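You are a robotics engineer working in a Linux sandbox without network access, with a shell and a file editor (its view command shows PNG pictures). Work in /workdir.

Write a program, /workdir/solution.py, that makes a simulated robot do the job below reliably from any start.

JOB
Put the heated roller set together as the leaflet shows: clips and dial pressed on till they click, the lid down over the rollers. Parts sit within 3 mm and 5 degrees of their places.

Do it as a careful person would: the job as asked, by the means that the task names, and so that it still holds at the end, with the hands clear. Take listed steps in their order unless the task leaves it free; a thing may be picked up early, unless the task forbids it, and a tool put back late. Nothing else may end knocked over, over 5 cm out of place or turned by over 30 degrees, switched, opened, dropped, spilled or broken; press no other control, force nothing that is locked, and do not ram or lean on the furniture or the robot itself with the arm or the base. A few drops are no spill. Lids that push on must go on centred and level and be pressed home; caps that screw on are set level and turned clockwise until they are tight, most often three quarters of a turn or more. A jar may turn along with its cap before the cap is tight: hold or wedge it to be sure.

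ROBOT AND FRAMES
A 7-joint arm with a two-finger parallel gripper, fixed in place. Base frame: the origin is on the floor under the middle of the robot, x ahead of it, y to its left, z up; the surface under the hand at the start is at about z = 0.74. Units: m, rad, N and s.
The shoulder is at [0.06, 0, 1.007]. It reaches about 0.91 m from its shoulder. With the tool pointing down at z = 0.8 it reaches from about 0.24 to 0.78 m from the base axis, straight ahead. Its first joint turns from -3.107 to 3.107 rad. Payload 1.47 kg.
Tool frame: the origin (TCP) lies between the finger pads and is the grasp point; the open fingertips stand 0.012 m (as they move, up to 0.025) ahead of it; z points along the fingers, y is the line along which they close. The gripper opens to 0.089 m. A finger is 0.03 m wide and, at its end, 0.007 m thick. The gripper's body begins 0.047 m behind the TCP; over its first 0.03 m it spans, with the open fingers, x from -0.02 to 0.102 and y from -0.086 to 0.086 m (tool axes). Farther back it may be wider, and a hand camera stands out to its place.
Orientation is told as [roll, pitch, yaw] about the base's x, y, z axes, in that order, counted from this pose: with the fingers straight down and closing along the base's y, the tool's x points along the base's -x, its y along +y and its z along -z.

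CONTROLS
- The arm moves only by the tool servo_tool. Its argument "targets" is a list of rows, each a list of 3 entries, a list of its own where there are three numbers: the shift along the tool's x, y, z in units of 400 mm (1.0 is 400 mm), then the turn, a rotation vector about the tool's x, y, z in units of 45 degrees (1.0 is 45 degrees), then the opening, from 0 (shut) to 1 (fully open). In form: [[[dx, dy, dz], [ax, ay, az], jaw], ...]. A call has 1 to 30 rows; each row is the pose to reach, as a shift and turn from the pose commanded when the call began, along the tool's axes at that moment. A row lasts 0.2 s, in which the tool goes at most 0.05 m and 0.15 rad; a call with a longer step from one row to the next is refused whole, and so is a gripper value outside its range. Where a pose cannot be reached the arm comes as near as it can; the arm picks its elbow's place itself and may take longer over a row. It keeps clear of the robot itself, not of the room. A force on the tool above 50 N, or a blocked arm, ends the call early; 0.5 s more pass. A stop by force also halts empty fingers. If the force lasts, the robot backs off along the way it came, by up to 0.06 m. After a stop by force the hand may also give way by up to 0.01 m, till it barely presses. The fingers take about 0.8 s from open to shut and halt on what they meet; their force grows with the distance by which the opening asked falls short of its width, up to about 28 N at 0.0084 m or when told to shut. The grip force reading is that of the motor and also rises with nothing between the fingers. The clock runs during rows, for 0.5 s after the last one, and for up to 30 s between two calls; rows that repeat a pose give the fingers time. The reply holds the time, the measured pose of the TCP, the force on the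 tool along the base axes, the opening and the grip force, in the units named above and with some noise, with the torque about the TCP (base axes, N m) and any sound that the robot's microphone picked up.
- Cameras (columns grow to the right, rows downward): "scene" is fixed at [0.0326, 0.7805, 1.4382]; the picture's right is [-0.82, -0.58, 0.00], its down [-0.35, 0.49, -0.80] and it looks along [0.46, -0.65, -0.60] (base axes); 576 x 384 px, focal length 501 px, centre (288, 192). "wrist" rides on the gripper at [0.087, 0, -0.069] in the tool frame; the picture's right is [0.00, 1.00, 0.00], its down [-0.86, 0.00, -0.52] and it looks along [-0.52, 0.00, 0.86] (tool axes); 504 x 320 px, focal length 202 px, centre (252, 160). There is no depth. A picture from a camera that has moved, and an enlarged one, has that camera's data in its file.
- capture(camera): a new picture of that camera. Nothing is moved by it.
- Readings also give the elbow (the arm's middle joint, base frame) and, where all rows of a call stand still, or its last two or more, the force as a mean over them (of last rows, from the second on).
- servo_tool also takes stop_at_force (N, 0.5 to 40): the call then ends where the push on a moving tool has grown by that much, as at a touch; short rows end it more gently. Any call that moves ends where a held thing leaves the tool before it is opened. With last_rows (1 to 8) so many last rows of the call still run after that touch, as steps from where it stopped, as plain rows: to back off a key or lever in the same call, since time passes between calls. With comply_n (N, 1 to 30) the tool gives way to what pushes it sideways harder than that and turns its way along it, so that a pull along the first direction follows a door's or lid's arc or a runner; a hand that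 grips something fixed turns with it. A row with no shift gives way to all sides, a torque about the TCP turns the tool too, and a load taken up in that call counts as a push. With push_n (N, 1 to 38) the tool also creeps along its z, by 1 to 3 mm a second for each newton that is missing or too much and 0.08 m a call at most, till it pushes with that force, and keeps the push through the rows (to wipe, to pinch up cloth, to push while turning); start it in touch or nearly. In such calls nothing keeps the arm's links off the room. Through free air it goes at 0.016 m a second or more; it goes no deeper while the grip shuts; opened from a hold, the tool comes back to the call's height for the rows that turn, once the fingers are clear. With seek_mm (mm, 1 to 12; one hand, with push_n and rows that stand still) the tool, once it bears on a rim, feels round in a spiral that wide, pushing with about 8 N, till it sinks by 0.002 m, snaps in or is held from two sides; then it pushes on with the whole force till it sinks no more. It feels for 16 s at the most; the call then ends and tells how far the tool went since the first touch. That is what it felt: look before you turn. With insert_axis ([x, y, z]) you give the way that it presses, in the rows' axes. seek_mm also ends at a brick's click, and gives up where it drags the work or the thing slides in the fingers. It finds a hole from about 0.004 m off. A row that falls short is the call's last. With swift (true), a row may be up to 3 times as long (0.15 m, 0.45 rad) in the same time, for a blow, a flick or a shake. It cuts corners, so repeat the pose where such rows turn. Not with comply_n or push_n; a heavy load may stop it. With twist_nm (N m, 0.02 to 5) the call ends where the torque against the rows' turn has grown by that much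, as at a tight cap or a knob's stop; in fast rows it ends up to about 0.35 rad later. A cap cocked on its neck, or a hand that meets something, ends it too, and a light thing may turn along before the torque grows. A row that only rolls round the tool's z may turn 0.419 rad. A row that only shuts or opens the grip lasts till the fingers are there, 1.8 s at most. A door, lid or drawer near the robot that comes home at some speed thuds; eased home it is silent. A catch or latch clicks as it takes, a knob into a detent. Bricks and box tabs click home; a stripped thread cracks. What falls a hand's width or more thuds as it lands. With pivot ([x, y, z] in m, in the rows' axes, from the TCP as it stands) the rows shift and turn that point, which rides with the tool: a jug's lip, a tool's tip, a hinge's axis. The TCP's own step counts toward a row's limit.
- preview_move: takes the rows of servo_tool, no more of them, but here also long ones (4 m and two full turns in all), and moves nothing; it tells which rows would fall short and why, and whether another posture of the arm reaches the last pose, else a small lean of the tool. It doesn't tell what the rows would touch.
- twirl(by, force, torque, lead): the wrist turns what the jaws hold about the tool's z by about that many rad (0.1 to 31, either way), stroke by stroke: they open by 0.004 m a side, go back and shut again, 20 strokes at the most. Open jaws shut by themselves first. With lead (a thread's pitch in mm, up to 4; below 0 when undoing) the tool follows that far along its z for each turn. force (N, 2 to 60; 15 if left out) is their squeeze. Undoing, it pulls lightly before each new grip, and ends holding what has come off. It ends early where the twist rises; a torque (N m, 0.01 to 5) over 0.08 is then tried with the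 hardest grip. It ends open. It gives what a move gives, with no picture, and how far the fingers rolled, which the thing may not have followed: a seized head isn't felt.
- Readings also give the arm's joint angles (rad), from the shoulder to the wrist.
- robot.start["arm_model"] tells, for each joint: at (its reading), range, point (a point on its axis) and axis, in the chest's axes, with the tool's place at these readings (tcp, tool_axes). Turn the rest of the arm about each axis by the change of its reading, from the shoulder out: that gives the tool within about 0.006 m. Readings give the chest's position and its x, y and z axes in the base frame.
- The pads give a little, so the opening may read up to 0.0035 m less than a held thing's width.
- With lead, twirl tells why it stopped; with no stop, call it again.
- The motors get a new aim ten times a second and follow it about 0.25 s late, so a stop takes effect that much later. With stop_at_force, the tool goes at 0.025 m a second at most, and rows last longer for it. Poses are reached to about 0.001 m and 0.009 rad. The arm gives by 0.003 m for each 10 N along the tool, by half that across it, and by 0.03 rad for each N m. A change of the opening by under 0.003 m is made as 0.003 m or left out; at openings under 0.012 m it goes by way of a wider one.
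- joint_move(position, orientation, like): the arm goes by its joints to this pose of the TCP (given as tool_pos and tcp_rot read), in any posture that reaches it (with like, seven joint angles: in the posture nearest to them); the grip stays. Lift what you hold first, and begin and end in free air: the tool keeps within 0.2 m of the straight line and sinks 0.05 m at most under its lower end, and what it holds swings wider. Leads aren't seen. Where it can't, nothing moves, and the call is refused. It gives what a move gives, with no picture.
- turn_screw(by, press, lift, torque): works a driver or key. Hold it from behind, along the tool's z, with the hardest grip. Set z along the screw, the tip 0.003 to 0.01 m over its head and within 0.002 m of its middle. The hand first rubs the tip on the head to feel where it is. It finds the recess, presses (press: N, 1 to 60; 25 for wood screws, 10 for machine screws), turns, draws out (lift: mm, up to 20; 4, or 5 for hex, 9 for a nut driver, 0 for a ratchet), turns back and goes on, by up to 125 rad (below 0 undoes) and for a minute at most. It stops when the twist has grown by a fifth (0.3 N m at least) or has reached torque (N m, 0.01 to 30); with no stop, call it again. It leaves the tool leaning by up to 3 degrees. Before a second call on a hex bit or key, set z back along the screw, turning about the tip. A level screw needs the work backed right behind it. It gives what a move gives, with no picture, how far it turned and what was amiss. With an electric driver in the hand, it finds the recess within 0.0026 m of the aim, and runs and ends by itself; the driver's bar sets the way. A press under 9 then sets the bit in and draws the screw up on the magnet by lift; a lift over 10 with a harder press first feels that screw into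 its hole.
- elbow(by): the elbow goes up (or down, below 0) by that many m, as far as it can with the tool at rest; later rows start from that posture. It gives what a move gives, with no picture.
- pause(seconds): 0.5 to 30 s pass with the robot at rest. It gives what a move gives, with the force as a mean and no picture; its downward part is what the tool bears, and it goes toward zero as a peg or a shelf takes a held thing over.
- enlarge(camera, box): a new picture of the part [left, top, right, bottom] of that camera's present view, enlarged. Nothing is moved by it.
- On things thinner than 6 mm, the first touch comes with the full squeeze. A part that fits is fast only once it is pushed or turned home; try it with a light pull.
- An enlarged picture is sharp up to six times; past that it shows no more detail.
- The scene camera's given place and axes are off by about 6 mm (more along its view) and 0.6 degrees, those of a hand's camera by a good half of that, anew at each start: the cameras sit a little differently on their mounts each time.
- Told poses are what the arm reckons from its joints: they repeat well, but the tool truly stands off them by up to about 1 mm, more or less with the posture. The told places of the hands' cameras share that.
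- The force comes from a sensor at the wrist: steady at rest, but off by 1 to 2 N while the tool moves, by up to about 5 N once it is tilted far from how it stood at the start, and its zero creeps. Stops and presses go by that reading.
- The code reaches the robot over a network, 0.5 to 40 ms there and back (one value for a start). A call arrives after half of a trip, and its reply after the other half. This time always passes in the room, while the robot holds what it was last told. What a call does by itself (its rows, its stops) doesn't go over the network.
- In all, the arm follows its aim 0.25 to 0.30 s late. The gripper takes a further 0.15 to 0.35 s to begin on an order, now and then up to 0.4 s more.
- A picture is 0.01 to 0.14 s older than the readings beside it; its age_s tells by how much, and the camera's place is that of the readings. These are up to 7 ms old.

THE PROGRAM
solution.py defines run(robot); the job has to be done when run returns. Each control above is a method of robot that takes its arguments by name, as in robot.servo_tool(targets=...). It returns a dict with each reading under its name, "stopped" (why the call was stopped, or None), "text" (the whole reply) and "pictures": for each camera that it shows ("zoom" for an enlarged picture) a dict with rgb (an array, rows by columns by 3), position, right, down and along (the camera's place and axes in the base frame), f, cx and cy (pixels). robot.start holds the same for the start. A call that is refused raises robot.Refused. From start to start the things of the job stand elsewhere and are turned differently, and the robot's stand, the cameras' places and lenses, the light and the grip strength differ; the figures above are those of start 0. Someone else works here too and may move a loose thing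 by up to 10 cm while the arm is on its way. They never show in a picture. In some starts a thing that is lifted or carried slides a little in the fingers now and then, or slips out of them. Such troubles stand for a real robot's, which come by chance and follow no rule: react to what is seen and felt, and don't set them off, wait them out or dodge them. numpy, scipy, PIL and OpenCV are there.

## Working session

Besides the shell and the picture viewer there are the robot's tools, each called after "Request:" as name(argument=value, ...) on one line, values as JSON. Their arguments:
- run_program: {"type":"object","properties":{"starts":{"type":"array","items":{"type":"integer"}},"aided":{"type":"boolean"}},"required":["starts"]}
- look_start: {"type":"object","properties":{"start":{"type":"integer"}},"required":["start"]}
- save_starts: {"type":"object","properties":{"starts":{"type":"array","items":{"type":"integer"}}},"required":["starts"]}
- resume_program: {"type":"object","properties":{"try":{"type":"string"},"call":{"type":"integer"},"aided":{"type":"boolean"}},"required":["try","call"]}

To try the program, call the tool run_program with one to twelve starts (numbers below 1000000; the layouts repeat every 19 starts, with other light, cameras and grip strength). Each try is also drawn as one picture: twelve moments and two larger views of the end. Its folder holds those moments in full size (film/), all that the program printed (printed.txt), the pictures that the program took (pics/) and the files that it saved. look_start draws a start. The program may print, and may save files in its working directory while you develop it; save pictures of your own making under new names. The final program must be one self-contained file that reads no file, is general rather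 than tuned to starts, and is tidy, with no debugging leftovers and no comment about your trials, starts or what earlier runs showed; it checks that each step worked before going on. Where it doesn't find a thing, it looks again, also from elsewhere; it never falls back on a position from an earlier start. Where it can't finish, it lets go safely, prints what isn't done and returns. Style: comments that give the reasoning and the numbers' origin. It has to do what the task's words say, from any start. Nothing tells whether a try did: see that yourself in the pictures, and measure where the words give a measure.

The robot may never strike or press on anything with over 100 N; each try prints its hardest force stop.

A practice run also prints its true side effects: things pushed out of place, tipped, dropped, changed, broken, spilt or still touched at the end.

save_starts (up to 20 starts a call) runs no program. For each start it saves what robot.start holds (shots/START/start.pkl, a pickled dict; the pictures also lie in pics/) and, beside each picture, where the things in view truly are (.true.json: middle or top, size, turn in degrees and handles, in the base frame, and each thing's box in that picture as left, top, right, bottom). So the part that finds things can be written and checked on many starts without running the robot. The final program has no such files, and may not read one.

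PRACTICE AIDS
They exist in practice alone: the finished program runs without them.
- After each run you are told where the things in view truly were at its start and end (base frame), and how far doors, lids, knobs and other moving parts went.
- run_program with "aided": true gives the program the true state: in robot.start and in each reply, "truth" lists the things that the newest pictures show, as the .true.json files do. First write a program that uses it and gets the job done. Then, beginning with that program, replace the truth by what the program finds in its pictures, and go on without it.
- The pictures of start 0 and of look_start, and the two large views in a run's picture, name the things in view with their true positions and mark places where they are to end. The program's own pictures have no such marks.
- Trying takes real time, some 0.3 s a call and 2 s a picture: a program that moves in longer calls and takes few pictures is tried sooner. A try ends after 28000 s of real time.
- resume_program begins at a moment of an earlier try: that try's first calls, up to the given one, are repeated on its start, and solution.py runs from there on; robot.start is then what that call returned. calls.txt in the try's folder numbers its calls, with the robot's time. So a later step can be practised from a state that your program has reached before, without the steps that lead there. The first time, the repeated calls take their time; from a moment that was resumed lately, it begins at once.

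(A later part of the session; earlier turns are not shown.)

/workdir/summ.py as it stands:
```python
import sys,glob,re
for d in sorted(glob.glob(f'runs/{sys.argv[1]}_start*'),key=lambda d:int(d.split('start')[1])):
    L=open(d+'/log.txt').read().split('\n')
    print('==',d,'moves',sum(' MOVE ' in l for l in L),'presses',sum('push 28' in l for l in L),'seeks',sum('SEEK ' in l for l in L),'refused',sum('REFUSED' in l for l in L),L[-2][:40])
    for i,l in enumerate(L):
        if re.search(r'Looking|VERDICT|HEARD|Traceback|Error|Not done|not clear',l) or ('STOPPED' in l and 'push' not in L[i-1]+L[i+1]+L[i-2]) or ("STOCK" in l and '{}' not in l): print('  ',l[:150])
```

Request:
run_program(starts=[43,44,45,46,47,48,49,50,51,52,53,54], aided=true)

```text
start 43: the program ran to its end; ended at 2150 s after 1474 calls; force stops 1, the hardest at 50 N; side effects: none; picture: runs/021_start43/film.png
truly, at the start (base frame, m): roller warmer middle [0.668, 0.094, 0.786], turned -4.0 degrees; large roller middle [0.565, 0.49, 0.778], turned -92.0 degrees; large roller middle [0.437, 0.323, 0.77], turned 7.0 degrees; large roller middle [0.632, 0.393, 0.778], turned -92.0 degrees; small roller middle [0.367, 0.437, 0.77], turned -165.0 degrees; small roller middle [0.43, 0.245, 0.77], turned 132.0 degrees; small roller middle [0.623, 0.504, 0.778], turned -120.0 degrees; small roller middle [0.574, 0.398, 0.778], turned 145.0 degrees; warmer lid middle [0.747, 0.389, 0.799], turned -92.0 degrees; large roller clip middle [0.454, -0.284, 0.757], turned 163.0 degrees; large roller clip middle [0.471, -0.149, 0.757], turned 3.0 degrees; large roller clip middle [0.729, -0.315, 0.766], turned -85.0 degrees; small roller clip middle [0.574, -0.264, 0.761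], turned 75.0 degrees; small roller clip middle [0.672, -0.261, 0.761], turned -165.0 degrees; small roller clip middle [0.652, -0.11, 0.761], turned -26.0 degrees; small roller clip middle [0.727, -0.095, 0.761], turned 103.0 degrees
truly, at the end (base frame, m): roller warmer middle [0.667, 0.092, 0.786], turned -4.0 degrees; large roller middle [0.748, 0.143, 0.816], turned -125.0 degrees; large roller middle [0.671, 0.149, 0.816], turned -26.0 degrees; large roller middle [0.593, 0.154, 0.816], turned -101.0 degrees; small roller middle [0.695, 0.079, 0.816], turned 150.0 degrees; small roller middle [0.58, 0.087, 0.816], turned 105.0 degrees; small roller middle [0.753, 0.075, 0.816], turned -157.0 degrees; small roller middle [0.637, 0.083, 0.816], turned 114.0 degrees; warmer lid middle [0.667, 0.114, 0.829], turned 176.0 degrees; large roller clip middle [0.593, 0.158, 0.812], turned -3.0 degrees; large roller clip middle [0.748, 0.147, 0.812], turned -5.0 degrees; large roller clip middle [0.671, 0.153, 0.812], turned -4.0 degrees; small roller clip middle [0.58, 0.089, 0.812], turned -4.0 degrees; small roller clip middle [0.637, 0.086, 0.812], turned -4.0 degrees; small roller clip middle [0.695, 0.082, 0.812], turned -3.0 degrees; small roller clip middle [0.754, 0.078, 0.812], turned -6.0 degrees
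Looking again: the dial has shifted in the fingers.
Looking again: the small clip has shifted in the fingers.
Looking again: the small clip slipped out of the fingers.
Looking again: the fingers met something on the way to the small clip.
Looking again: the large clip slipped out of the fingers.
Looking again: the large clip has shifted in the fingers.
Looking again: the large clip has shifted in the fingers.
Looking again: the large clip slipped out of the fingers.
Looking again: no large clip can be brought to its place.
Looking again: no large clip can be brought to its place.
Looking again: no large clip can be brought to its place.
Looking again: no large clip can be brought to its place.
Looking again: no large clip can be brought to its place.
Done.

start 44: the program ran to its end; ended at 1529 s after 982 calls; force stops 0; side effects: none; picture: runs/021_start44/film.png
truly, at the start (base frame, m): roller warmer middle [0.696, -0.009, 0.786], turned -90.0 degrees; large roller middle [0.545, 0.405, 0.778], turned 5.0 degrees; large roller middle [0.392, 0.14, 0.77], turned -52.0 degrees; large roller middle [0.635, 0.295, 0.778], turned -90.0 degrees; small roller middle [0.56, 0.325, 0.778], turned -90.0 degrees; small roller middle [0.546, 0.189, 0.778], turned 33.0 degrees; small roller middle [0.638, 0.356, 0.778], turned 70.0 degrees; small roller middle [0.633, 0.223, 0.778], turned -90.0 degrees; warmer lid middle [0.75, 0.295, 0.799], turned -90.0 degrees; large roller clip middle [0.604, -0.354, 0.765], turned 40.0 degrees; large roller clip middle [0.445, -0.37, 0.757], turned 79.0 degrees; large roller clip middle [0.696, -0.386, 0.765], turned 71.0 degrees; small roller clip middle [0.494, -0.283, 0.753], turned -7.0 degrees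; small roller clip middle [0.594, -0.203, 0.77], turned -110.0 degrees; small roller clip middle [0.718, -0.239, 0.761], turned -131.0 degrees; small roller clip middle [0.658, -0.225, 0.77], turned -10.0 degrees
truly, at the end (base frame, m): roller warmer middle [0.694, -0.01, 0.786], turned -90.0 degrees; large roller middle [0.749, 0.068, 0.816], turned -70.0 degrees; large roller middle [0.75, -0.087, 0.816], turned -20.0 degrees; large roller middle [0.75, -0.01, 0.816], turned -107.0 degrees; small roller middle [0.683, -0.097, 0.816], turned -139.0 degrees; small roller middle [0.682, 0.019, 0.816], turned 5.0 degrees; small roller middle [0.682, 0.077, 0.816], turned 59.0 degrees; small roller middle [0.682, -0.039, 0.816], turned -118.0 degrees; warmer lid middle [0.75, 0.295, 0.799], turned -90.0 degrees; large roller clip middle [0.753, 0.069, 0.812], turned -89.0 degrees; large roller clip middle [0.754, -0.087, 0.812], turned -91.0 degrees; large roller clip middle [0.753, -0.01, 0.812], turned -89.0 degrees; small roller clip middle [0.494, -0.283, 0.753], turned -7.0 degrees; small roller clip middle [0.684, 0.019, 0.812], turned -89.0 degrees; small roller clip middle [0.685, -0.039, 0.812], turned -89.0 degrees; small roller clip middle [0.685, -0.097, 0.812], turned -89.0 degrees
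Looking again: the large roller slipped out of the fingers.
Looking again: the large clip slipped out of the fingers.
Looking again: the large clip slipped out of the fingers.
Looking again: no small clip can be brought to its place.
Looking again: no small clip can be brought to its place.
Looking again: no small clip can be brought to its place.
Looking again: no small clip can be brought to its place.
Looking again: no small clip can be brought to its place.
Looking again: no small clip can be brought to its place.
Not done; not in place: 1 x small clip, 1 x lid

start 45: the program ran to its end; ended at 986 s after 700 calls; force stops 0; side effects: none; picture: runs/021_start45/film.png
truly, at the start (base frame, m): roller warmer middle [0.691, -0.006, 0.786], turned -100.0 degrees; large roller middle [0.565, 0.39, 0.778], turned -90.0 degrees; large roller middle [0.551, 0.191, 0.778], turned -45.0 degrees; large roller middle [0.616, 0.308, 0.778], turned 24.0 degrees; small roller middle [0.503, 0.363, 0.77], turned -6.0 degrees; small roller middle [0.502, 0.289, 0.77], turned 15.0 degrees; small roller middle [0.632, 0.37, 0.778], turned -90.0 degrees; small roller middle [0.633, 0.223, 0.778], turned -90.0 degrees; warmer lid middle [0.75, 0.295, 0.799], turned -90.0 degrees; large roller clip middle [0.571, -0.27, 0.765], turned 175.0 degrees; large roller clip middle [0.412, -0.408, 0.757], turned -172.0 degrees; large roller clip middle [0.673, -0.189, 0.765], turned -95.0 degrees; small roller clip middle [0.586, -0.332, 0.77], turned -160.0 degrees; small roller clip middle [0.594, -0.203, 0.77], turned -110.0 degrees; small roller clip middle [0.669, -0.391, 0.761], turned 64.0 degrees; small roller clip middle [0.726, -0.32, 0.761],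 turned 125.0 degrees
truly, at the end (base frame, m): roller warmer middle [0.691, -0.006, 0.786], turned -100.0 degrees; large roller middle [0.759, 0.061, 0.816], turned -109.0 degrees; large roller middle [0.732, -0.093, 0.816], turned -87.0 degrees; large roller middle [0.746, -0.016, 0.816], turned -6.0 degrees; small roller middle [0.684, 0.024, 0.816], turned -35.0 degrees; small roller middle [0.695, 0.081, 0.816], turned -20.0 degrees; small roller middle [0.674, -0.033, 0.816], turned -128.0 degrees; small roller middle [0.664, -0.09, 0.816], turned -125.0 degrees; warmer lid middle [0.713, -0.011, 0.829], turned -100.0 degrees; large roller clip middle [0.763, 0.06, 0.812], turned -100.0 degrees; large roller clip middle [0.749, -0.017, 0.812], turned -100.0 degrees; large roller clip middle [0.736, -0.094, 0.812], turned -100.0 degrees; small roller clip middle [0.676, -0.033, 0.812], turned -101.0 degrees; small roller clip middle [0.666, -0.09, 0.812], turned -100.0 degrees; small roller clip middle [0.687, 0.023, 0.812], turned -100.0 degrees; small roller clip middle [0.697, 0.081, 0.812], turned -100.0 degrees
Done.

start 46: the program ran to its end; ended at 1114 s after 738 calls; force stops 0; side effects: none; picture: runs/021_start46/film.png
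truly, at the start (base frame, m): roller warmer middle [0.684, 0.06, 0.786], turned 161.0 degrees; large roller middle [0.565, 0.44, 0.778], turned -90.0 degrees; large roller middle [0.434, 0.192, 0.77], turned -89.0 degrees; large roller middle [0.635, 0.345, 0.778], turned -90.0 degrees; small roller middle [0.49, 0.39, 0.77], turned -63.0 degrees; small roller middle [0.58, 0.283, 0.778], turned -153.0 degrees; small roller middle [0.638, 0.43, 0.778], turned -60.0 degrees; small roller middle [0.644, 0.246, 0.778], turned 115.0 degrees; warmer lid middle [0.75, 0.345, 0.799], turned -90.0 degrees; large roller clip middle [0.514, -0.239, 0.757], turned -138.0 degrees; large roller clip middle [0.513, -0.362, 0.757], turned 168.0 degrees; large roller clip middle [0.671, -0.237, 0.765], turned 151.0 degrees; small roller clip middle [0.586, -0.282, 0.77], turned -160.0 degrees; small roller clip middle [0.595, -0.153, 0.77], turned -110.0 degrees; small roller clip middle [0.734, -0.291, 0.761], turned -21.0 degrees; small roller clip middle [0.659, -0.175, 0.77], turned -10.0 degrees
truly, at the end (base frame, m): roller warmer middle [0.684, 0.06, 0.786], turned 161.0 degrees; large roller middle [0.591, 0.032, 0.816], turned -131.0 degrees; large roller middle [0.665, 0.008, 0.816], turned -123.0 degrees; large roller middle [0.739, -0.019, 0.816], turned -111.0 degrees; small roller middle [0.715, 0.061, 0.816], turned -91.0 degrees; small roller middle [0.661, 0.081, 0.816], turned -171.0 degrees; small roller middle [0.77, 0.042, 0.816], turned -105.0 degrees; small roller middle [0.606, 0.099, 0.816], turned 98.0 degrees; warmer lid middle [0.676, 0.039, 0.829], turned 161.0 degrees; large roller clip middle [0.59, 0.029, 0.812], turned 161.0 degrees; large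 roller clip middle [0.738, -0.022, 0.812], turned 161.0 degrees; large roller clip middle [0.664, 0.004, 0.812], turned 161.0 degrees; small roller clip middle [0.66, 0.079, 0.812], turned 161.0 degrees; small roller clip middle [0.714, 0.059, 0.812], turned 160.0 degrees; small roller clip middle [0.769, 0.04, 0.812], turned 158.0 degrees; small roller clip middle [0.605, 0.097, 0.812], turned 162.0 degrees
Looking again: the large clip slipped out of the fingers.
Looking again: the small clip slipped out of the fingers.
Done.

start 47: the program ran to its end; ended at 1238 s after 848 calls; force stops 1, the hardest at 54 N; side effects: none; picture: runs/021_start47/film.png
truly, at the start (base frame, m): roller warmer middle [0.624, -0.08, 0.786], turned -10.0 degrees; large roller middle [0.512, 0.354, 0.778], turned -77.0 degrees; large roller middle [0.343, 0.184, 0.77], turned -132.0 degrees; large roller middle [0.585, 0.245, 0.778], turned -90.0 degrees; small roller middle [0.379, 0.294, 0.77], turned 23.0 degrees; small roller middle [0.517, 0.147, 0.778], turned -90.0 degrees; small roller middle [0.582, 0.32, 0.778], turned -90.0 degrees; small roller middle [0.723, 0.083, 0.77], turned 128.0 degrees; warmer lid middle [0.7, 0.245, 0.799], turned -90.0 degrees; large roller clip middle [0.556, -0.456, 0.765], turned 136.0 degrees; large roller clip middle [0.516, -0.356, 0.765], turned 95.0 degrees; large roller clip middle [0.671, -0.456, 0.765], turned 177.0 degrees; small roller clip middle [0.333, -0.3, 0.753], turned 73.0 degrees; small roller clip middle [0.662, -0.255, 0.761], turned 90.0 degrees; small roller clip middle [0.668, -0.332, 0.761], turned -101.0 degrees; small roller clip middle [0.621, -0.25, 0.761], turned 8.0 degrees
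truly, at the end (base frame, m): roller warmer middle [0.621, -0.081, 0.786], turned -11.0 degrees; large roller middle [0.555, -0.011, 0.816], turned -112.0 degrees; large roller middle [0.631, -0.025, 0.816], turned -164.0 degrees; large roller middle [0.708, -0.04, 0.816], turned -123.0 degrees; small roller middle [0.534, -0.076, 0.816], turned -38.0 degrees; small roller middle [0.647, -0.097, 0.816], turned -110.0 degrees; small roller middle [0.59, -0.087, 0.816], turned -120.0 degrees; small roller middle [0.704, -0.108, 0.816], turned 60.0 degrees; warmer lid middle [0.626, -0.059, 0.829], turned 169.0 degrees; large roller clip middle [0.631, -0.022, 0.812], turned -11.0 degrees; large roller clip middle [0.708, -0.037, 0.812], turned -8.0 degrees; large roller clip middle [0.555, -0.008, 0.812], turned -10.0 degrees; small roller clip middle [0.705, -0.105, 0.812], turned -8.0 degrees; small roller clip middle [0.591, -0.084, 0.812], turned -8.0 degrees; small roller clip middle [0.534, -0.074, 0.812], turned -10.0 degrees; small roller clip middle [0.647, -0.095, 0.812], turned -4.0 degrees
Looking again: the fingers did not close on the large clip alone.
Looking again: the small clip has shifted in the fingers.
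Looking again: the small clip has shifted in the fingers.
Done.

start 48: the program ran to its end; ended at 1432 s after 920 calls; force stops 1, the hardest at 50 N; side effects: none; picture: runs/021_start48/film.png
truly, at the start (base frame, m): roller warmer middle [0.659, -0.007, 0.786], turned -86.0 degrees; large roller middle [0.565, 0.39, 0.778], turned -90.0 degrees; large roller middle [0.419, 0.176, 0.77], turned 164.0 degrees; large roller middle [0.635, 0.295, 0.778], turned -90.0 degrees; small roller middle [0.467, 0.315, 0.77], turned 121.0 degrees; small roller middle [0.585, 0.236, 0.778], turned -99.0 degrees; small roller middle [0.622, 0.372, 0.778], turned -159.0 degrees; small roller middle [0.636, 0.193, 0.778], turned -20.0 degrees; warmer lid middle [0.75, 0.295, 0.799], turned -90.0 degrees; large roller clip middle [0.587, -0.379, 0.765], turned -53.0 degrees; large roller clip middle [0.593, -0.266, 0.77], turned -110.0 degrees; large roller clip middle [0.655, -0.408, 0.765], turned -77.0 degrees; small roller clip middle [0.516, -0.283, 0.753], turned -42.0 degrees; small roller clip middle [0.595, -0.203, 0.77], turned -110.0 degrees; small roller clip middle [0.74, -0.396, 0.761], turned 174.0 degrees; small roller clip middle [0.685, -0.194, 0.761], turned 50.0 degrees
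truly, at the end (base frame, m): roller warmer middle [0.658, -0.008, 0.786], turned -86.0 degrees; large roller middle [0.714, -0.004, 0.816], turned -134.0 degrees; large roller middle [0.719, -0.082, 0.816], turned 125.0 degrees; large roller middle [0.708, 0.074, 0.816], turned -111.0 degrees; small roller middle [0.64, 0.078, 0.816], turned 94.0 degrees; small roller middle [0.652, -0.095, 0.816], turned -130.0 degrees; small roller middle [0.649, -0.038, 0.816], turned 147.0 degrees; small roller middle [0.644, 0.02, 0.816], turned -29.0 degrees; warmer lid middle [0.68, -0.006, 0.829], turned -86.0 degrees; large roller clip middle [0.722, -0.081, 0.812], turned -84.0 degrees; large roller clip middle [0.712, 0.074, 0.812], turned -86.0 degrees; large roller clip middle [0.717, -0.004, 0.812], turned -86.0 degrees; small roller clip middle [0.642, 0.078, 0.812], turned -85.0 degrees; small roller clip middle [0.647, 0.02, 0.812], turned -86.0 degrees; small roller clip middle [0.655, -0.095, 0.812], turned -83.0 degrees; small roller clip middle [0.651, -0.038, 0.812], turned -86.0 degrees
Looking again: the small clip slipped out of the fingers.
Looking again: the small clip slipped out of the fingers.
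Looking again: the large clip slipped out of the fingers.
Done.

start 49: the program ran to its end; ended at 1998 s after 1318 calls; force stops 1, the hardest at 54 N; side effects: hr large clip3 is still touched; picture: runs/021_start49/film.png
truly, at the start (base frame, m): roller warmer middle [0.624, 0.096, 0.786], turned -96.0 degrees; large roller middle [0.515, 0.49, 0.778], turned -90.0 degrees; large roller middle [0.497, 0.325, 0.778], turned 47.0 degrees; large roller middle [0.585, 0.395, 0.778], turned -90.0 degrees; small roller middle [0.49, 0.411, 0.778], turned -113.0 degrees; small roller middle [0.363, 0.3, 0.77], turned 24.0 degrees; small roller middle [0.582, 0.47, 0.778], turned -90.0 degrees; small roller middle [0.6, 0.297, 0.778], turned 96.0 degrees; warmer lid middle [0.7, 0.395, 0.799], turned -90.0 degrees; large roller clip middle [0.547, -0.249, 0.765], turned 48.0 degrees; large roller clip middle [0.459, -0.23, 0.757], turned -103.0 degrees; large roller clip middle [0.599, -0.09, 0.765], turned -79.0 degrees; small roller clip middle [0.381, -0.189, 0.753], turned -164.0 degrees; small roller clip middle [0.545, -0.103, 0.77], turned -110.0 degrees; small roller clip middle [0.673, -0.088, 0.761], turned -93.0 degrees; small roller clip middle [0.627, -0.141, 0.761], turned 77.0 degrees
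truly, at the end (base frame, m): roller warmer middle [0.621, 0.095, 0.786], turned -95.0 degrees; large roller middle [0.67, 0.012, 0.816], turned -119.0 degrees; large roller middle [0.677, 0.09, 0.816], turned 11.0 degrees; large roller middle [0.685, 0.167, 0.816], turned -114.0 degrees; small roller middle [0.607, 0.067, 0.816], turned -143.0 degrees; small roller middle [0.612, 0.125, 0.816], turned -11.0 degrees; small roller middle [0.618, 0.183, 0.816], turned -113.0 degrees; small roller middle [0.601, 0.01, 0.816], turned 69.0 degrees; warmer lid middle [0.7, 0.395, 0.799], turned -90.0 degrees; large roller clip middle [0.673, 0.012, 0.812], turned -96.0 degrees; large roller clip middle [0.68, 0.089, 0.812], turned -96.0 degrees; large roller clip middle [0.323, -0.381, 0.889], turned -108.0 degrees; small roller clip middle [0.615, 0.125, 0.812], turned -96.0 degrees; small roller clip middle [0.604, 0.009, 0.812], turned -95.0 degrees; small roller clip middle [0.621, 0.182, 0.812], turned -95.0 degrees; small roller clip middle [0.445, 0.183, 0.762], turned -180.0 degrees
Looking again: the small clip has shifted in the fingers.
Looking again: the small clip slipped out of the fingers.
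Looking again: the small clip has shifted in the fingers.
Looking again: the small clip slipped out of the fingers.
Looking again: the large clip slipped out of the fingers.
Looking again: the large clip has shifted in the fingers.
Looking again: there is no place to put the large clip down.
Looking again: there is no place to put the large clip down.
Looking again: there is no place to put the large clip down.
Looking again: there is no place to put the large clip down.
The hand is not clear: there is no place to put the large clip down.
Not done; not in place: 1 x large clip, 1 x small clip, 1 x lid

start 50: the program ran to its end; ended at 2319 s after 1326 calls; force stops 1, the hardest at 50 N; side effects: none; picture: runs/021_start50/film.png
truly, at the start (base frame, m): roller warmer middle [0.701, 0.059, 0.786], turned 95.0 degrees; large roller middle [0.565, 0.44, 0.778], turned -90.0 degrees; large roller middle [0.415, 0.169, 0.77], turned 73.0 degrees; large roller middle [0.635, 0.345, 0.778], turned -90.0 degrees; small roller middle [0.476, 0.4, 0.77], turned 128.0 degrees; small roller middle [0.437, 0.238, 0.77], turned -124.0 degrees; small roller middle [0.632, 0.42, 0.778], turned -90.0 degrees; small roller middle [0.633, 0.273, 0.778], turned -90.0 degrees; warmer lid middle [0.75, 0.345, 0.799], turned -90.0 degrees; large roller clip middle [0.388, -0.218, 0.757], turned -144.0 degrees; large roller clip middle [0.62, -0.252, 0.765], turned -7.0 degrees; large roller clip middle [0.736, -0.229, 0.765], turned -96.0 degrees; small roller clip middle [0.471, -0.264, 0.753], turned 101.0 degrees; small roller clip middle [0.72, -0.301, 0.761], turned 26.0 degrees; small roller clip middle [0.734, -0.355, 0.761], turned -31.0 degrees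; small roller clip middle [0.669, -0.176, 0.77], turned -15.0 degrees
truly, at the end (base frame, m): roller warmer middle [0.701, 0.059, 0.786], turned 95.0 degrees; large roller middle [0.638, 0.132, 0.816], turned -100.0 degrees; large roller middle [0.439, 0.076, 0.759], turned -57.0 degrees; large roller middle [0.65, -0.023, 0.816], turned -100.0 degrees; small roller middle [0.71, 0.089, 0.816], turned 92.0 degrees; small roller middle [0.706, 0.146, 0.816], turned -47.0 degrees; small roller middle [0.719, -0.027, 0.816], turned -122.0 degrees; small roller middle [0.714, 0.031, 0.816], turned -111.0 degrees; warmer lid middle [0.75, 0.345, 0.799], turned -90.0 degrees; large roller clip middle [0.559, 0.192, 0.763], turned 167.0 degrees; large roller clip middle [0.647, -0.024, 0.812], turned 94.0 degrees; large roller clip middle [0.635, 0.131, 0.812], turned 95.0 degrees; small roller clip middle [0.471, -0.264, 0.753], turned 101.0 degrees; small roller clip middle [0.716, -0.028, 0.812], turned 96.0 degrees; small roller clip middle [0.707, 0.088, 0.812], turned 95.0 degrees; small roller clip middle [0.712, 0.03, 0.812], turned 95.0 degrees
Looking again: the small roller slipped out of the fingers.
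Looking again: the large clip slipped out of the fingers.
Looking again: the large clip slipped out of the fingers.
Looking again: the large clip slipped out of the fingers.
Looking again: stopped on the way down (stopped in row 8: the force on the tool passed its limit at 50 N (the readings are from after the stop); the commanded pose is now the measured one).
Looking again: the large clip slipped out of the fingers.
Looking again: the large clip slipped out of the fingers.
Looking again: the large clip is not where it was.
Not done; not in place: 1 x large clip, 1 x small clip, 1 x lid

start 51: the program ran to its end; ended at 1887 s after 1144 calls; force stops 1, the hardest at 52 N; side effects: none; picture: runs/021_start51/film.png
truly, at the start (base frame, m): roller warmer middle [0.658, 0.058, 0.786], turned -94.0 degrees; large roller middle [0.565, 0.44, 0.778], turned -90.0 degrees; large roller middle [0.412, 0.283, 0.77], turned 128.0 degrees; large roller middle [0.635, 0.345, 0.778], turned -90.0 degrees; small roller middle [0.568, 0.351, 0.778], turned 131.0 degrees; small roller middle [0.469, 0.179, 0.77], turned 92.0 degrees; small roller middle [0.618, 0.404, 0.778], turned -1.0 degrees; small roller middle [0.633, 0.273, 0.778], turned -90.0 degrees; warmer lid middle [0.75, 0.345, 0.799], turned -90.0 degrees; large roller clip middle [0.514, -0.314, 0.757], turned 30.0 degrees; large roller clip middle [0.476, -0.238, 0.757], turned 57.0 degrees; large roller clip middle [0.666, -0.214, 0.765], turned -115.0 degrees; small roller clip middle [0.606, -0.219, 0.761], turned -128.0 degrees; small roller clip middle [0.595, -0.153, 0.77], turned -110.0 degrees; small roller clip middle [0.77, -0.272, 0.756], turned 170.0 degrees; heat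 dial middle [0.707, -0.145, 0.757], turned 42.0 degrees
truly, at the end (base frame, m): roller warmer middle [0.658, 0.057, 0.786], turned -94.0 degrees; large roller middle [0.714, 0.054, 0.816], turned -114.0 degrees; large roller middle [0.709, -0.025, 0.816], turned 82.0 degrees; large roller middle [0.719, 0.131, 0.816], turned -103.0 degrees; small roller middle [0.648, 0.087, 0.816], turned 104.0 degrees; small roller middle [0.652, 0.145, 0.816], turned 71.0 degrees; small roller middle [0.644, 0.029, 0.816], turned -39.0 degrees; small roller middle [0.64, -0.029, 0.816], turned -118.0 degrees; warmer lid middle [0.681, 0.056, 0.829], turned -94.0 degrees; large roller clip middle [0.723, 0.131, 0.812], turned -93.0 degrees; large roller clip middle [0.718, 0.053, 0.812], turned -94.0 degrees; large roller clip middle [0.713, -0.025, 0.812], turned -95.0 degrees; small roller clip middle [0.647, 0.029, 0.812], turned -94.0 degrees; small roller clip middle [0.643, -0.029, 0.812], turned -94.0 degrees; small roller clip middle [0.651, 0.087, 0.812], turned -94.0 degrees; small roller clip middle [0.655, 0.145, 0.812], turned -96.0 degrees
Looking again: the small clip has shifted in the fingers.
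Looking again: no large clip can be brought to its place.
Looking again: the large clip slipped out of the fingers.
Looking again: the large clip slipped out of the fingers.
Done.

start 52: the program ran to its end; ended at 476 s after 363 calls; force stops 0; side effects: hr small clip4 is still touched; picture: runs/021_start52/film.png
truly, at the start (base frame, m): roller warmer middle [0.671, -0.044, 0.786], turned -90.0 degrees; large roller middle [0.565, 0.34, 0.778], turned -90.0 degrees; large roller middle [0.556, 0.17, 0.778], turned 173.0 degrees; large roller middle [0.635, 0.245, 0.778], turned -90.0 degrees; small roller middle [0.428, 0.284, 0.77], turned -45.0 degrees; small roller middle [0.531, 0.072, 0.77], turned 132.0 degrees; small roller middle [0.634, 0.338, 0.778], turned 149.0 degrees; small roller middle [0.633, 0.173, 0.778], turned -90.0 degrees; warmer lid middle [0.75, 0.245, 0.799], turned -90.0 degrees; large roller clip middle [0.515, -0.299, 0.757], turned -56.0 degrees; large roller clip middle [0.603, -0.334, 0.765], turned 48.0 degrees; large roller clip middle [0.716, -0.293, 0.765], turned 112.0 degrees; small roller clip middle [0.51, -0.408, 0.753], turned -29.0 degrees; small roller clip middle [0.66, -0.293, 0.761], turned 112.0 degrees; small roller clip middle [0.688, -0.464, 0.761], turned 98.0 degrees; small roller clip middle [0.673, -0.368, 0.761], turned 77.0 degrees
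truly, at the end (base frame, m): roller warmer middle [0.596, -0.105, 0.786], turned -78.0 degrees; large roller middle [0.668, -0.169, 0.816], turned -111.0 degrees; large roller middle [0.651, -0.093, 0.816], turned 164.0 degrees; large roller middle [0.635, -0.017, 0.816], turned -103.0 degrees; small roller middle [0.566, -0.023, 0.816], turned -64.0 degrees; small roller middle [0.578, -0.08, 0.816], turned 128.0 degrees; small roller middle [0.591, -0.136, 0.816], turned 125.0 degrees; small roller middle [0.604, -0.193, 0.816], turned -113.0 degrees; warmer lid middle [0.75, 0.245, 0.799], turned -90.0 degrees; large roller clip middle [0.504, -0.305, 0.757], turned -78.0 degrees; large roller clip middle [0.7, -0.307, 0.765], turned 119.0 degrees; small roller clip middle [0.51, -0.408, 0.753], turned -29.0 degrees; small roller clip middle [0.645, -0.314, 0.761], turned 119.0 degrees; small roller clip middle [0.694, -0.48, 0.761], turned 105.0 degrees; small roller clip middle [0.609, -0.192, 0.927], turned 75.0 degrees; heat dial middle [0.544, -0.204, 0.788], turned -76.0 degrees
Looking again: the small clip slipped out of the fingers.
Looking again: the small clip has shifted in the fingers.
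Looking again: there is no place to put the small clip down.
Looking again: there is no place to put the small clip down.
Looking again: there is no place to put the small clip down.
Looking again: there is no place to put the small clip down.
The hand is not clear: there is no place to put the small clip down.
Not done; not in place: 3 x large clip, 4 x small clip, 1 x lid

start 53: the program ran to its end; ended at 1557 s after 1036 calls; force stops 1, the hardest at 56 N; side effects: none; picture: runs/021_start53/film.png
truly, at the start (base frame, m): roller warmer middle [0.62, 0.004, 0.786], turned 15.0 degrees; large roller middle [0.515, 0.431, 0.778], turned -89.0 degrees; large roller middle [0.408, 0.223, 0.77], turned -123.0 degrees; large roller middle [0.586, 0.337, 0.778], turned -89.0 degrees; small roller middle [0.31, 0.198, 0.77], turned 52.0 degrees; small roller middle [0.417, 0.14, 0.77], turned -41.0 degrees; small roller middle [0.578, 0.428, 0.778], turned 68.0 degrees; small roller middle [0.586, 0.265, 0.778], turned -89.0 degrees; warmer lid middle [0.701, 0.339, 0.799], turned -89.0 degrees; large roller clip middle [0.541, -0.398, 0.77], turned -160.0 degrees; large roller clip middle [0.466, -0.398, 0.757], turned 9.0 degrees; large roller clip middle [0.668, -0.362, 0.765], turned 47.0 degrees; small roller clip middle [0.447, -0.294, 0.753], turned -151.0 degrees; small roller clip middle [0.624, -0.296, 0.761], turned 154.0 degrees; small roller clip middle [0.598, -0.401, 0.761], turned 83.0 degrees; small roller clip middle [0.611, -0.196, 0.761], turned -90.0 degrees
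truly, at the end (base frame, m): roller warmer middle [0.62, 0.003, 0.786], turned 15.0 degrees; large roller middle [0.681, 0.077, 0.816], turned -121.0 degrees; large roller middle [0.53, 0.037, 0.816], turned -150.0 degrees; large roller middle [0.605, 0.057, 0.816], turned -117.0 degrees; small roller middle [0.538, -0.03, 0.816], turned 4.0 degrees; small roller middle [0.706, 0.014, 0.816], turned -37.0 degrees; small roller middle [0.595, -0.016, 0.816], turned 17.0 degrees; small roller middle [0.651, 0.0, 0.816], turned -116.0 degrees; warmer lid middle [0.615, 0.025, 0.829], turned -165.0 degrees; large roller clip middle [0.68, 0.081, 0.812], turned 14.0 degrees; large roller clip middle [0.529, 0.04, 0.812], turned 15.0 degrees; large roller clip middle [0.604, 0.06, 0.812], turned 15.0 degrees; small roller clip middle [0.538, -0.028, 0.812], turned 16.0 degrees; small roller clip middle [0.594, -0.014, 0.812], turned 16.0 degrees; small roller clip middle [0.706, 0.017, 0.812], turned 18.0 degrees; small roller clip middle [0.65, 0.002, 0.812], turned 17.0 degrees
Looking again: the small clip slipped out of the fingers.
Looking again: the small clip slipped out of the fingers.
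Looking again: the small clip is not where it was.
Looking again: the small clip has shifted in the fingers.
Done.

start 54: the program ran to its end; ended at 1413 s after 875 calls; force stops 0; side effects: none; picture: runs/021_start54/film.png
truly, at the start (base frame, m): roller warmer middle [0.664, -0.045, 0.786], turned -95.0 degrees; large roller middle [0.565, 0.366, 0.778], turned -39.0 degrees; large roller middle [0.411, 0.079, 0.77], turned -34.0 degrees; large roller middle [0.636, 0.253, 0.778], turned -93.0 degrees; small roller middle [0.478, 0.297, 0.77], turned -174.0 degrees; small roller middle [0.44, 0.161, 0.77], turned 148.0 degrees; small roller middle [0.642, 0.313, 0.778], turned 15.0 degrees; small roller middle [0.815, 0.026, 0.77], turned 117.0 degrees; warmer lid middle [0.751, 0.247, 0.799], turned -93.0 degrees; large roller clip middle [0.509, -0.307, 0.757], turned 100.0 degrees; large roller clip middle [0.592, -0.35, 0.765], turned -62.0 degrees; large roller clip middle [0.716, -0.437, 0.765], turned -12.0 degrees; small roller clip middle [0.388, -0.308, 0.753], turned 143.0 degrees; small roller clip middle [0.707, -0.248, 0.761], turned 46.0 degrees; small roller clip middle [0.681, -0.368, 0.761], turned -53.0 degrees; small roller clip middle [0.646, -0.302, 0.761], turned -76.0 degrees
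truly, at the end (base frame, m): roller warmer middle [0.664, -0.045, 0.786], turned -95.0 degrees; large roller middle [0.726, 0.029, 0.816], turned -84.0 degrees; large roller middle [0.721, -0.049, 0.816], turned -53.0 degrees; large roller middle [0.714, -0.127, 0.816], turned -125.0 degrees; small roller middle [0.65, -0.072, 0.816], turned 153.0 degrees; small roller middle [0.655, -0.015, 0.816], turned 121.0 degrees; small roller middle [0.66, 0.043, 0.816], turned -4.0 degrees; small roller middle [0.645, -0.13, 0.816], turned 92.0 degrees; warmer lid middle [0.687, -0.046, 0.829], turned -95.0 degrees; large roller clip middle [0.73, 0.028, 0.812], turned -94.0 degrees; large roller clip middle [0.724, -0.049, 0.812], turned -95.0 degrees; large roller clip middle [0.717, -0.127, 0.812], turned -96.0 degrees; small roller clip middle [0.648, -0.13, 0.812], turned -94.0 degrees; small roller clip middle [0.662, 0.043, 0.812], turned -95.0 degrees; small roller clip middle [0.657, -0.015, 0.812], turned -94.0 degrees; small roller clip middle [0.652, -0.073, 0.812], turned -94.0 degrees
Done.
```

```bash
cd /workdir; python3 summ.py 021
```

```text
== runs/021_start43 moves 39 presses 0 seeks 3 refused 1 [1474] real 3339 cpu 509
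   [72] PRINT Looking again: the dial has shifted in the fingers.
   [380] PRINT Looking again: the small clip has shifted in the fingers.
   [460]   HEARD thud
   [460]   STOPPED stopped in row 5: the held thing left the tool; the commanded pose is now the measured one [-0.2, -1.1, -0.6]
   [460] PRINT Looking again: the small clip slipped out of the fingers.
   [507] PRINT Looking again: the fingers met something on the way to the small clip.
   [557]   HEARD thud
   [557]   STOPPED stopped in row 24: the held thing left the tool; the commanded pose is now the measured one [0.0, -0.6, -0.4]
   [557] PRINT Looking again: the large clip slipped out of the fingers.
   [608] PRINT Looking again: the large clip has shifted in the fingers.
   [903] PRINT Looking again: the large clip has shifted in the fingers.
   [960]   STOPPED stopped in row 5: the held thing left the tool; the commanded pose is now the measured one [-0.4, -0.8, -0.9]
   [960] PRINT Looking again: the large clip slipped out of the fingers.
   [1040] PRINT Looking again: no large clip can be brought to its place.
   [1078] PRINT Looking again: no large clip can be brought to its place.
   [1114] PRINT Looking again: no large clip can be brought to its place.
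   [1150] PRINT Looking again: no large clip can be brought to its place.
   [1186] PRINT Looking again: no large clip can be brought to its place.
   [1474] VERDICT ['heat dial?']
== runs/021_start44 moves 31 presses 0 seeks 1 refused 0 [982] real 2363 cpu 418
   [223]   STOPPED stopped in row 5: the held thing left the tool; the commanded pose is now the measured one [0.3, 1.0, -0.9]
   [223] PRINT Looking again: the large roller slipped out of the fingers.
   [464]   HEARD thud
   [464]   STOPPED stopped in row 12: the held thing left the tool; the commanded pose is now the measured one [0.8, 1.4, 0.2]
   [464] PRINT Looking again: the large clip slipped out of the fingers.
   [572]   STOPPED stopped in row 6: the held thing left the tool; the commanded pose is now the measured one [-0.2, 1.7, 0.6]
   [572] PRINT Looking again: the large clip slipped out of the fingers.
   [788] PRINT Looking again: no small clip can be brought to its place.
   [826] PRINT Looking again: no small clip can be brought to its place.
   [866] PRINT Looking again: no small clip can be brought to its place.
   [904] PRINT Looking again: no small clip can be brought to its place.
   [941] PRINT Looking again: no small clip can be brought to its place.
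   [977] PRINT Looking again: no small clip can be brought to its place.
   [982] VERDICT ['heat dial?', 'small roller clip [ -1. -58.   0.] 1deg tilt0', 'warmer lid [ 34. 305. -30.] 0deg tilt0']
   [982] PRINT Not done; not in place: 1 x small clip, 1 x lid
== runs/021_start45 moves 25 presses 1 seeks 1 refused 2 [700] real 1409 cpu 67
   [700] VERDICT ['heat dial?']
== runs/021_start46 moves 27 presses 0 seeks 2 refused 0 [738] real 1768 cpu 193
   [335]   HEARD thud
   [335]   STOPPED stopped in row 19: the held thing left the tool; the commanded pose is now the measured one [-0.1, 0.6, 0.0]
   [335] PRINT Looking again: the large clip slipped out of the fingers.
   [541]   STOPPED stopped in row 8: the held thing left the tool; the commanded pose is now the measured one [0.4, -0.1, 1.6]
   [541] PRINT Looking again: the small clip slipped out of the fingers.
   [542]   STOPPED stopped in row 3: the held thing left the tool; the commanded pose is now the measured one [0.3, 0.4, -0.3]
   [738] VERDICT ['heat dial?']
== runs/021_start47 moves 25 presses 0 seeks 4 refused 0 [848] real 1790 cpu 116
   [245] PRINT Looking again: the fingers did not close on the large clip alone.
   [541] PRINT Looking again: the small clip has shifted in the fingers.
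   [622] PRINT Looking again: the small clip has shifted in the fingers.
   [848] VERDICT ['heat dial?', 'small roller clip [-1. -0.  0.] 7deg tilt0']
== runs/021_start48 moves 33 presses 0 seeks 1 refused 4 [920] real 2192 cpu 231
   [413]   STOPPED stopped in row 5: the held thing left the tool; the commanded pose is now the measured one [-0.1, 0.3, -0.7]
   [413] PRINT Looking again: the small clip slipped out of the fingers.
   [609]   HEARD thud
   [609]   STOPPED stopped in row 14: the held thing left the tool; the commanded pose is now the measured one [0.0, 0.2, -0.2]
   [609] PRINT Looking again: the small clip slipped out of the fingers.
   [746]   HEARD thud
   [746]   STOPPED stopped in row 21: the held thing left the tool; the commanded pose is now the measured one [-0.5, 0.3, -0.3]
   [746] PRINT Looking again: the large clip slipped out of the fingers.
   [920] VERDICT ['heat dial?']
== runs/021_start49 moves 44 presses 1 seeks 3 refused 1 [1318] real 3002 cpu 435
   [436] PRINT Looking again: the small clip has shifted in the fingers.
   [646]   STOPPED stopped in row 4: the held thing left the tool; the commanded pose is now the measured one [-0.8, -0.3, -0.3]
   [646] PRINT Looking again: the small clip slipped out of the fingers.
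   [734] PRINT Looking again: the small clip has shifted in the fingers.
   [976]   HEARD thud
   [976]   STOPPED the held thing left the tool; the commanded pose is now the measured one [5.0, -8.4, 0.7]
   [976] PRINT Looking again: the small clip slipped out of the fingers.
   [1227]   HEARD thud
   [1227]   STOPPED the held thing left the tool; the commanded pose is now the measured one [7.5, -7.7, 2.4]
   [1227] PRINT Looking again: the large clip slipped out of the fingers.
   [1318] PRINT Looking again: the large clip has shifted in the fingers.
   [1318] PRINT Looking again: there is no place to put the large clip down.
   [1318] PRINT Looking again: there is no place to put the large clip down.
   [1318] PRINT Looking again: there is no place to put the large clip down.
   [1318] PRINT Looking again: there is no place to put the large clip down.
   [1318] PRINT The hand is not clear: there is no place to put the large clip down.
   [1318] PRINT Not done; not in place: 1 x large clip, 1 x small clip, 1 x lid
== runs/021_start50 moves 51 presses 0 seeks 0 refused 0 [1326] real 3607 cpu 663
   [114]   HEARD thud
   [114]   STOPPED stopped in row 5: the held thing left the tool; the commanded pose is now the measured one [0.0, -0.4, -0.1]
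   [114] PRINT Looking again: the small roller slipped out of the fingers.
   [381]   STOPPED stopped in row 5: the held thing left the tool; the commanded pose is now the measured one [-0.2, -1.6, 1.2]
   [381] PRINT Looking again: the large clip slipped out of the fingers.
   [800]   HEARD thud
   [800]   STOPPED the held thing left the tool; the commanded pose is now the measured one [1.0, 0.3, -0.8]
   [800] PRINT Looking again: the large clip slipped out of the fingers.
   [850]   HEARD thud
   [850]   STOPPED stopped in row 12: the held thing left the tool; the commanded pose is now the measured one [-1.5, -1.0, 2.5]
   [850] PRINT Looking again: the large clip slipped out of the fingers.
   [924]   HEARD thud
   [927]   STOPPED stopped in row 8: the force on the tool passed its limit at 50 N (the readings are from after the stop); the commanded pose is now the
   [927] PRINT Looking again: stopped on the way down (stopped in row 8: the force on the tool passed its limit at 50 N (the readings are from after the 
   [1161]   STOPPED stopped in row 5: the held thing left the tool; the commanded pose is now the measured one [0.4, -2.0, 1.1]
   [1161] PRINT Looking again: the large clip slipped out of the fingers.
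   [1279]   HEARD thud
   [1279]   STOPPED stopped in row 6: the held thing left the tool; the commanded pose is now the measured one [-2.5, 0.5, 2.6]
   [1279] PRINT Looking again: the large clip slipped out of the fingers.
   [1322] PRINT Looking again: the large clip is not where it was.
   [1326] VERDICT ['heat dial?', 'large roller [  5. -77.  -0.] 0deg tilt0', 'large roller clip [-6. 77.  0.] 0deg tilt0', 'small roller clip [  5. -58. 
   [1326] PRINT Not done; not in place: 1 x large clip, 1 x small clip, 1 x lid
== runs/021_start51 moves 42 presses 0 seeks 3 refused 2 [1144] real 2904 cpu 408
   [272] PRINT Looking again: the small clip has shifted in the fingers.
   [502] PRINT Looking again: no large clip can be brought to its place.
   [734]   HEARD thud
   [734]   STOPPED stopped in row 18: the held thing left the tool; the commanded pose is now the measured one [-0.3, -0.1, -0.2]
   [734] PRINT Looking again: the large clip slipped out of the fingers.
   [827]   STOPPED stopped in row 5: the held thing left the tool; the commanded pose is now the measured one [0.5, 0.7, -0.9]
   [827] PRINT Looking again: the large clip slipped out of the fingers.
   [1144] VERDICT ['heat dial?']
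== runs/021_start52 moves 13 presses 0 seeks 0 refused 0 [363] real 646 cpu 54
   [310]   STOPPED stopped in row 11: the held thing left the tool; the commanded pose is now the measured one [0.6, -0.1, 0.0]
   [310] PRINT Looking again: the small clip slipped out of the fingers.
   [363] PRINT Looking again: the small clip has shifted in the fingers.
   [363] PRINT Looking again: there is no place to put the small clip down.
   [363] PRINT Looking again: there is no place to put the small clip down.
   [363] PRINT Looking again: there is no place to put the small clip down.
   [363] PRINT Looking again: there is no place to put the small clip down.
   [363] PRINT The hand is not clear: there is no place to put the small clip down.
   [363] PRINT Not done; not in place: 3 x large clip, 4 x small clip, 1 x lid
== runs/021_start53 moves 34 presses 2 seeks 3 refused 2 [1036] real 2365 cpu 215
   [368]   HEARD thud
   [368]   STOPPED stopped in row 3: the held thing left the tool; the commanded pose is now the measured one [-0.6, 0.3, -0.3]
   [368] PRINT Looking again: the small clip slipped out of the fingers.
   [665]   STOPPED stopped in row 5: the held thing left the tool; the commanded pose is now the measured one [-0.3, 0.4, 0.1]
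   [665] PRINT Looking again: the small clip slipped out of the fingers.
   [785] PRINT Looking again: the small clip is not where it was.
   [842] PRINT Looking again: the small clip has shifted in the fingers.
   [1036] VERDICT ['heat dial?']
== runs/021_start54 moves 35 presses 3 seeks 0 refused 1 [875] real 2078 cpu 204
   [875] VERDICT ['heat dial?']
```

```bash
cd /workdir; ls; wc -l src/*.py debug.py; cat build.sh
```

```text
__pycache__
base.py
build.sh
cal.pkl
debug.py
dev.py
e1.npy
exp2.py
exp3.py
exp4.py
exp5.py
exp_data.py
meas.py
meas2.py
meas3.py
meas4.py
meas5.py
mode.txt
obs.pkl
pics
resume.txt
runs
seq39.pkl
seq42.pkl
sets.py
shots
show.sh
solution.py
src
src_v1
start0
summ.py
t_all.py
t_cal.py
t_cov.py
t_find.py
t_gap.py
t_lid.py
t_pl.py
t_plan.py
t_tr.py
t_x.py
tile.py
    80 src/10_head.py
   240 src/20_arm.py
   315 src/25_things.py
   124 src/30_view.py
   133 src/40_fit.py
   369 src/50_find.py
   155 src/60_scene.py
   137 src/70_plan.py
   283 src/80_job.py
   144 debug.py
  1980 total
#!/bin/bash
# build.sh [final]  -> solution.py
cd /workdir
if [ "$1" = final ]; then cat src/*.py > solution.py; else cat src/*.py debug.py > solution.py; fi
python3 -m py_compile solution.py && wc -l solution.py
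```

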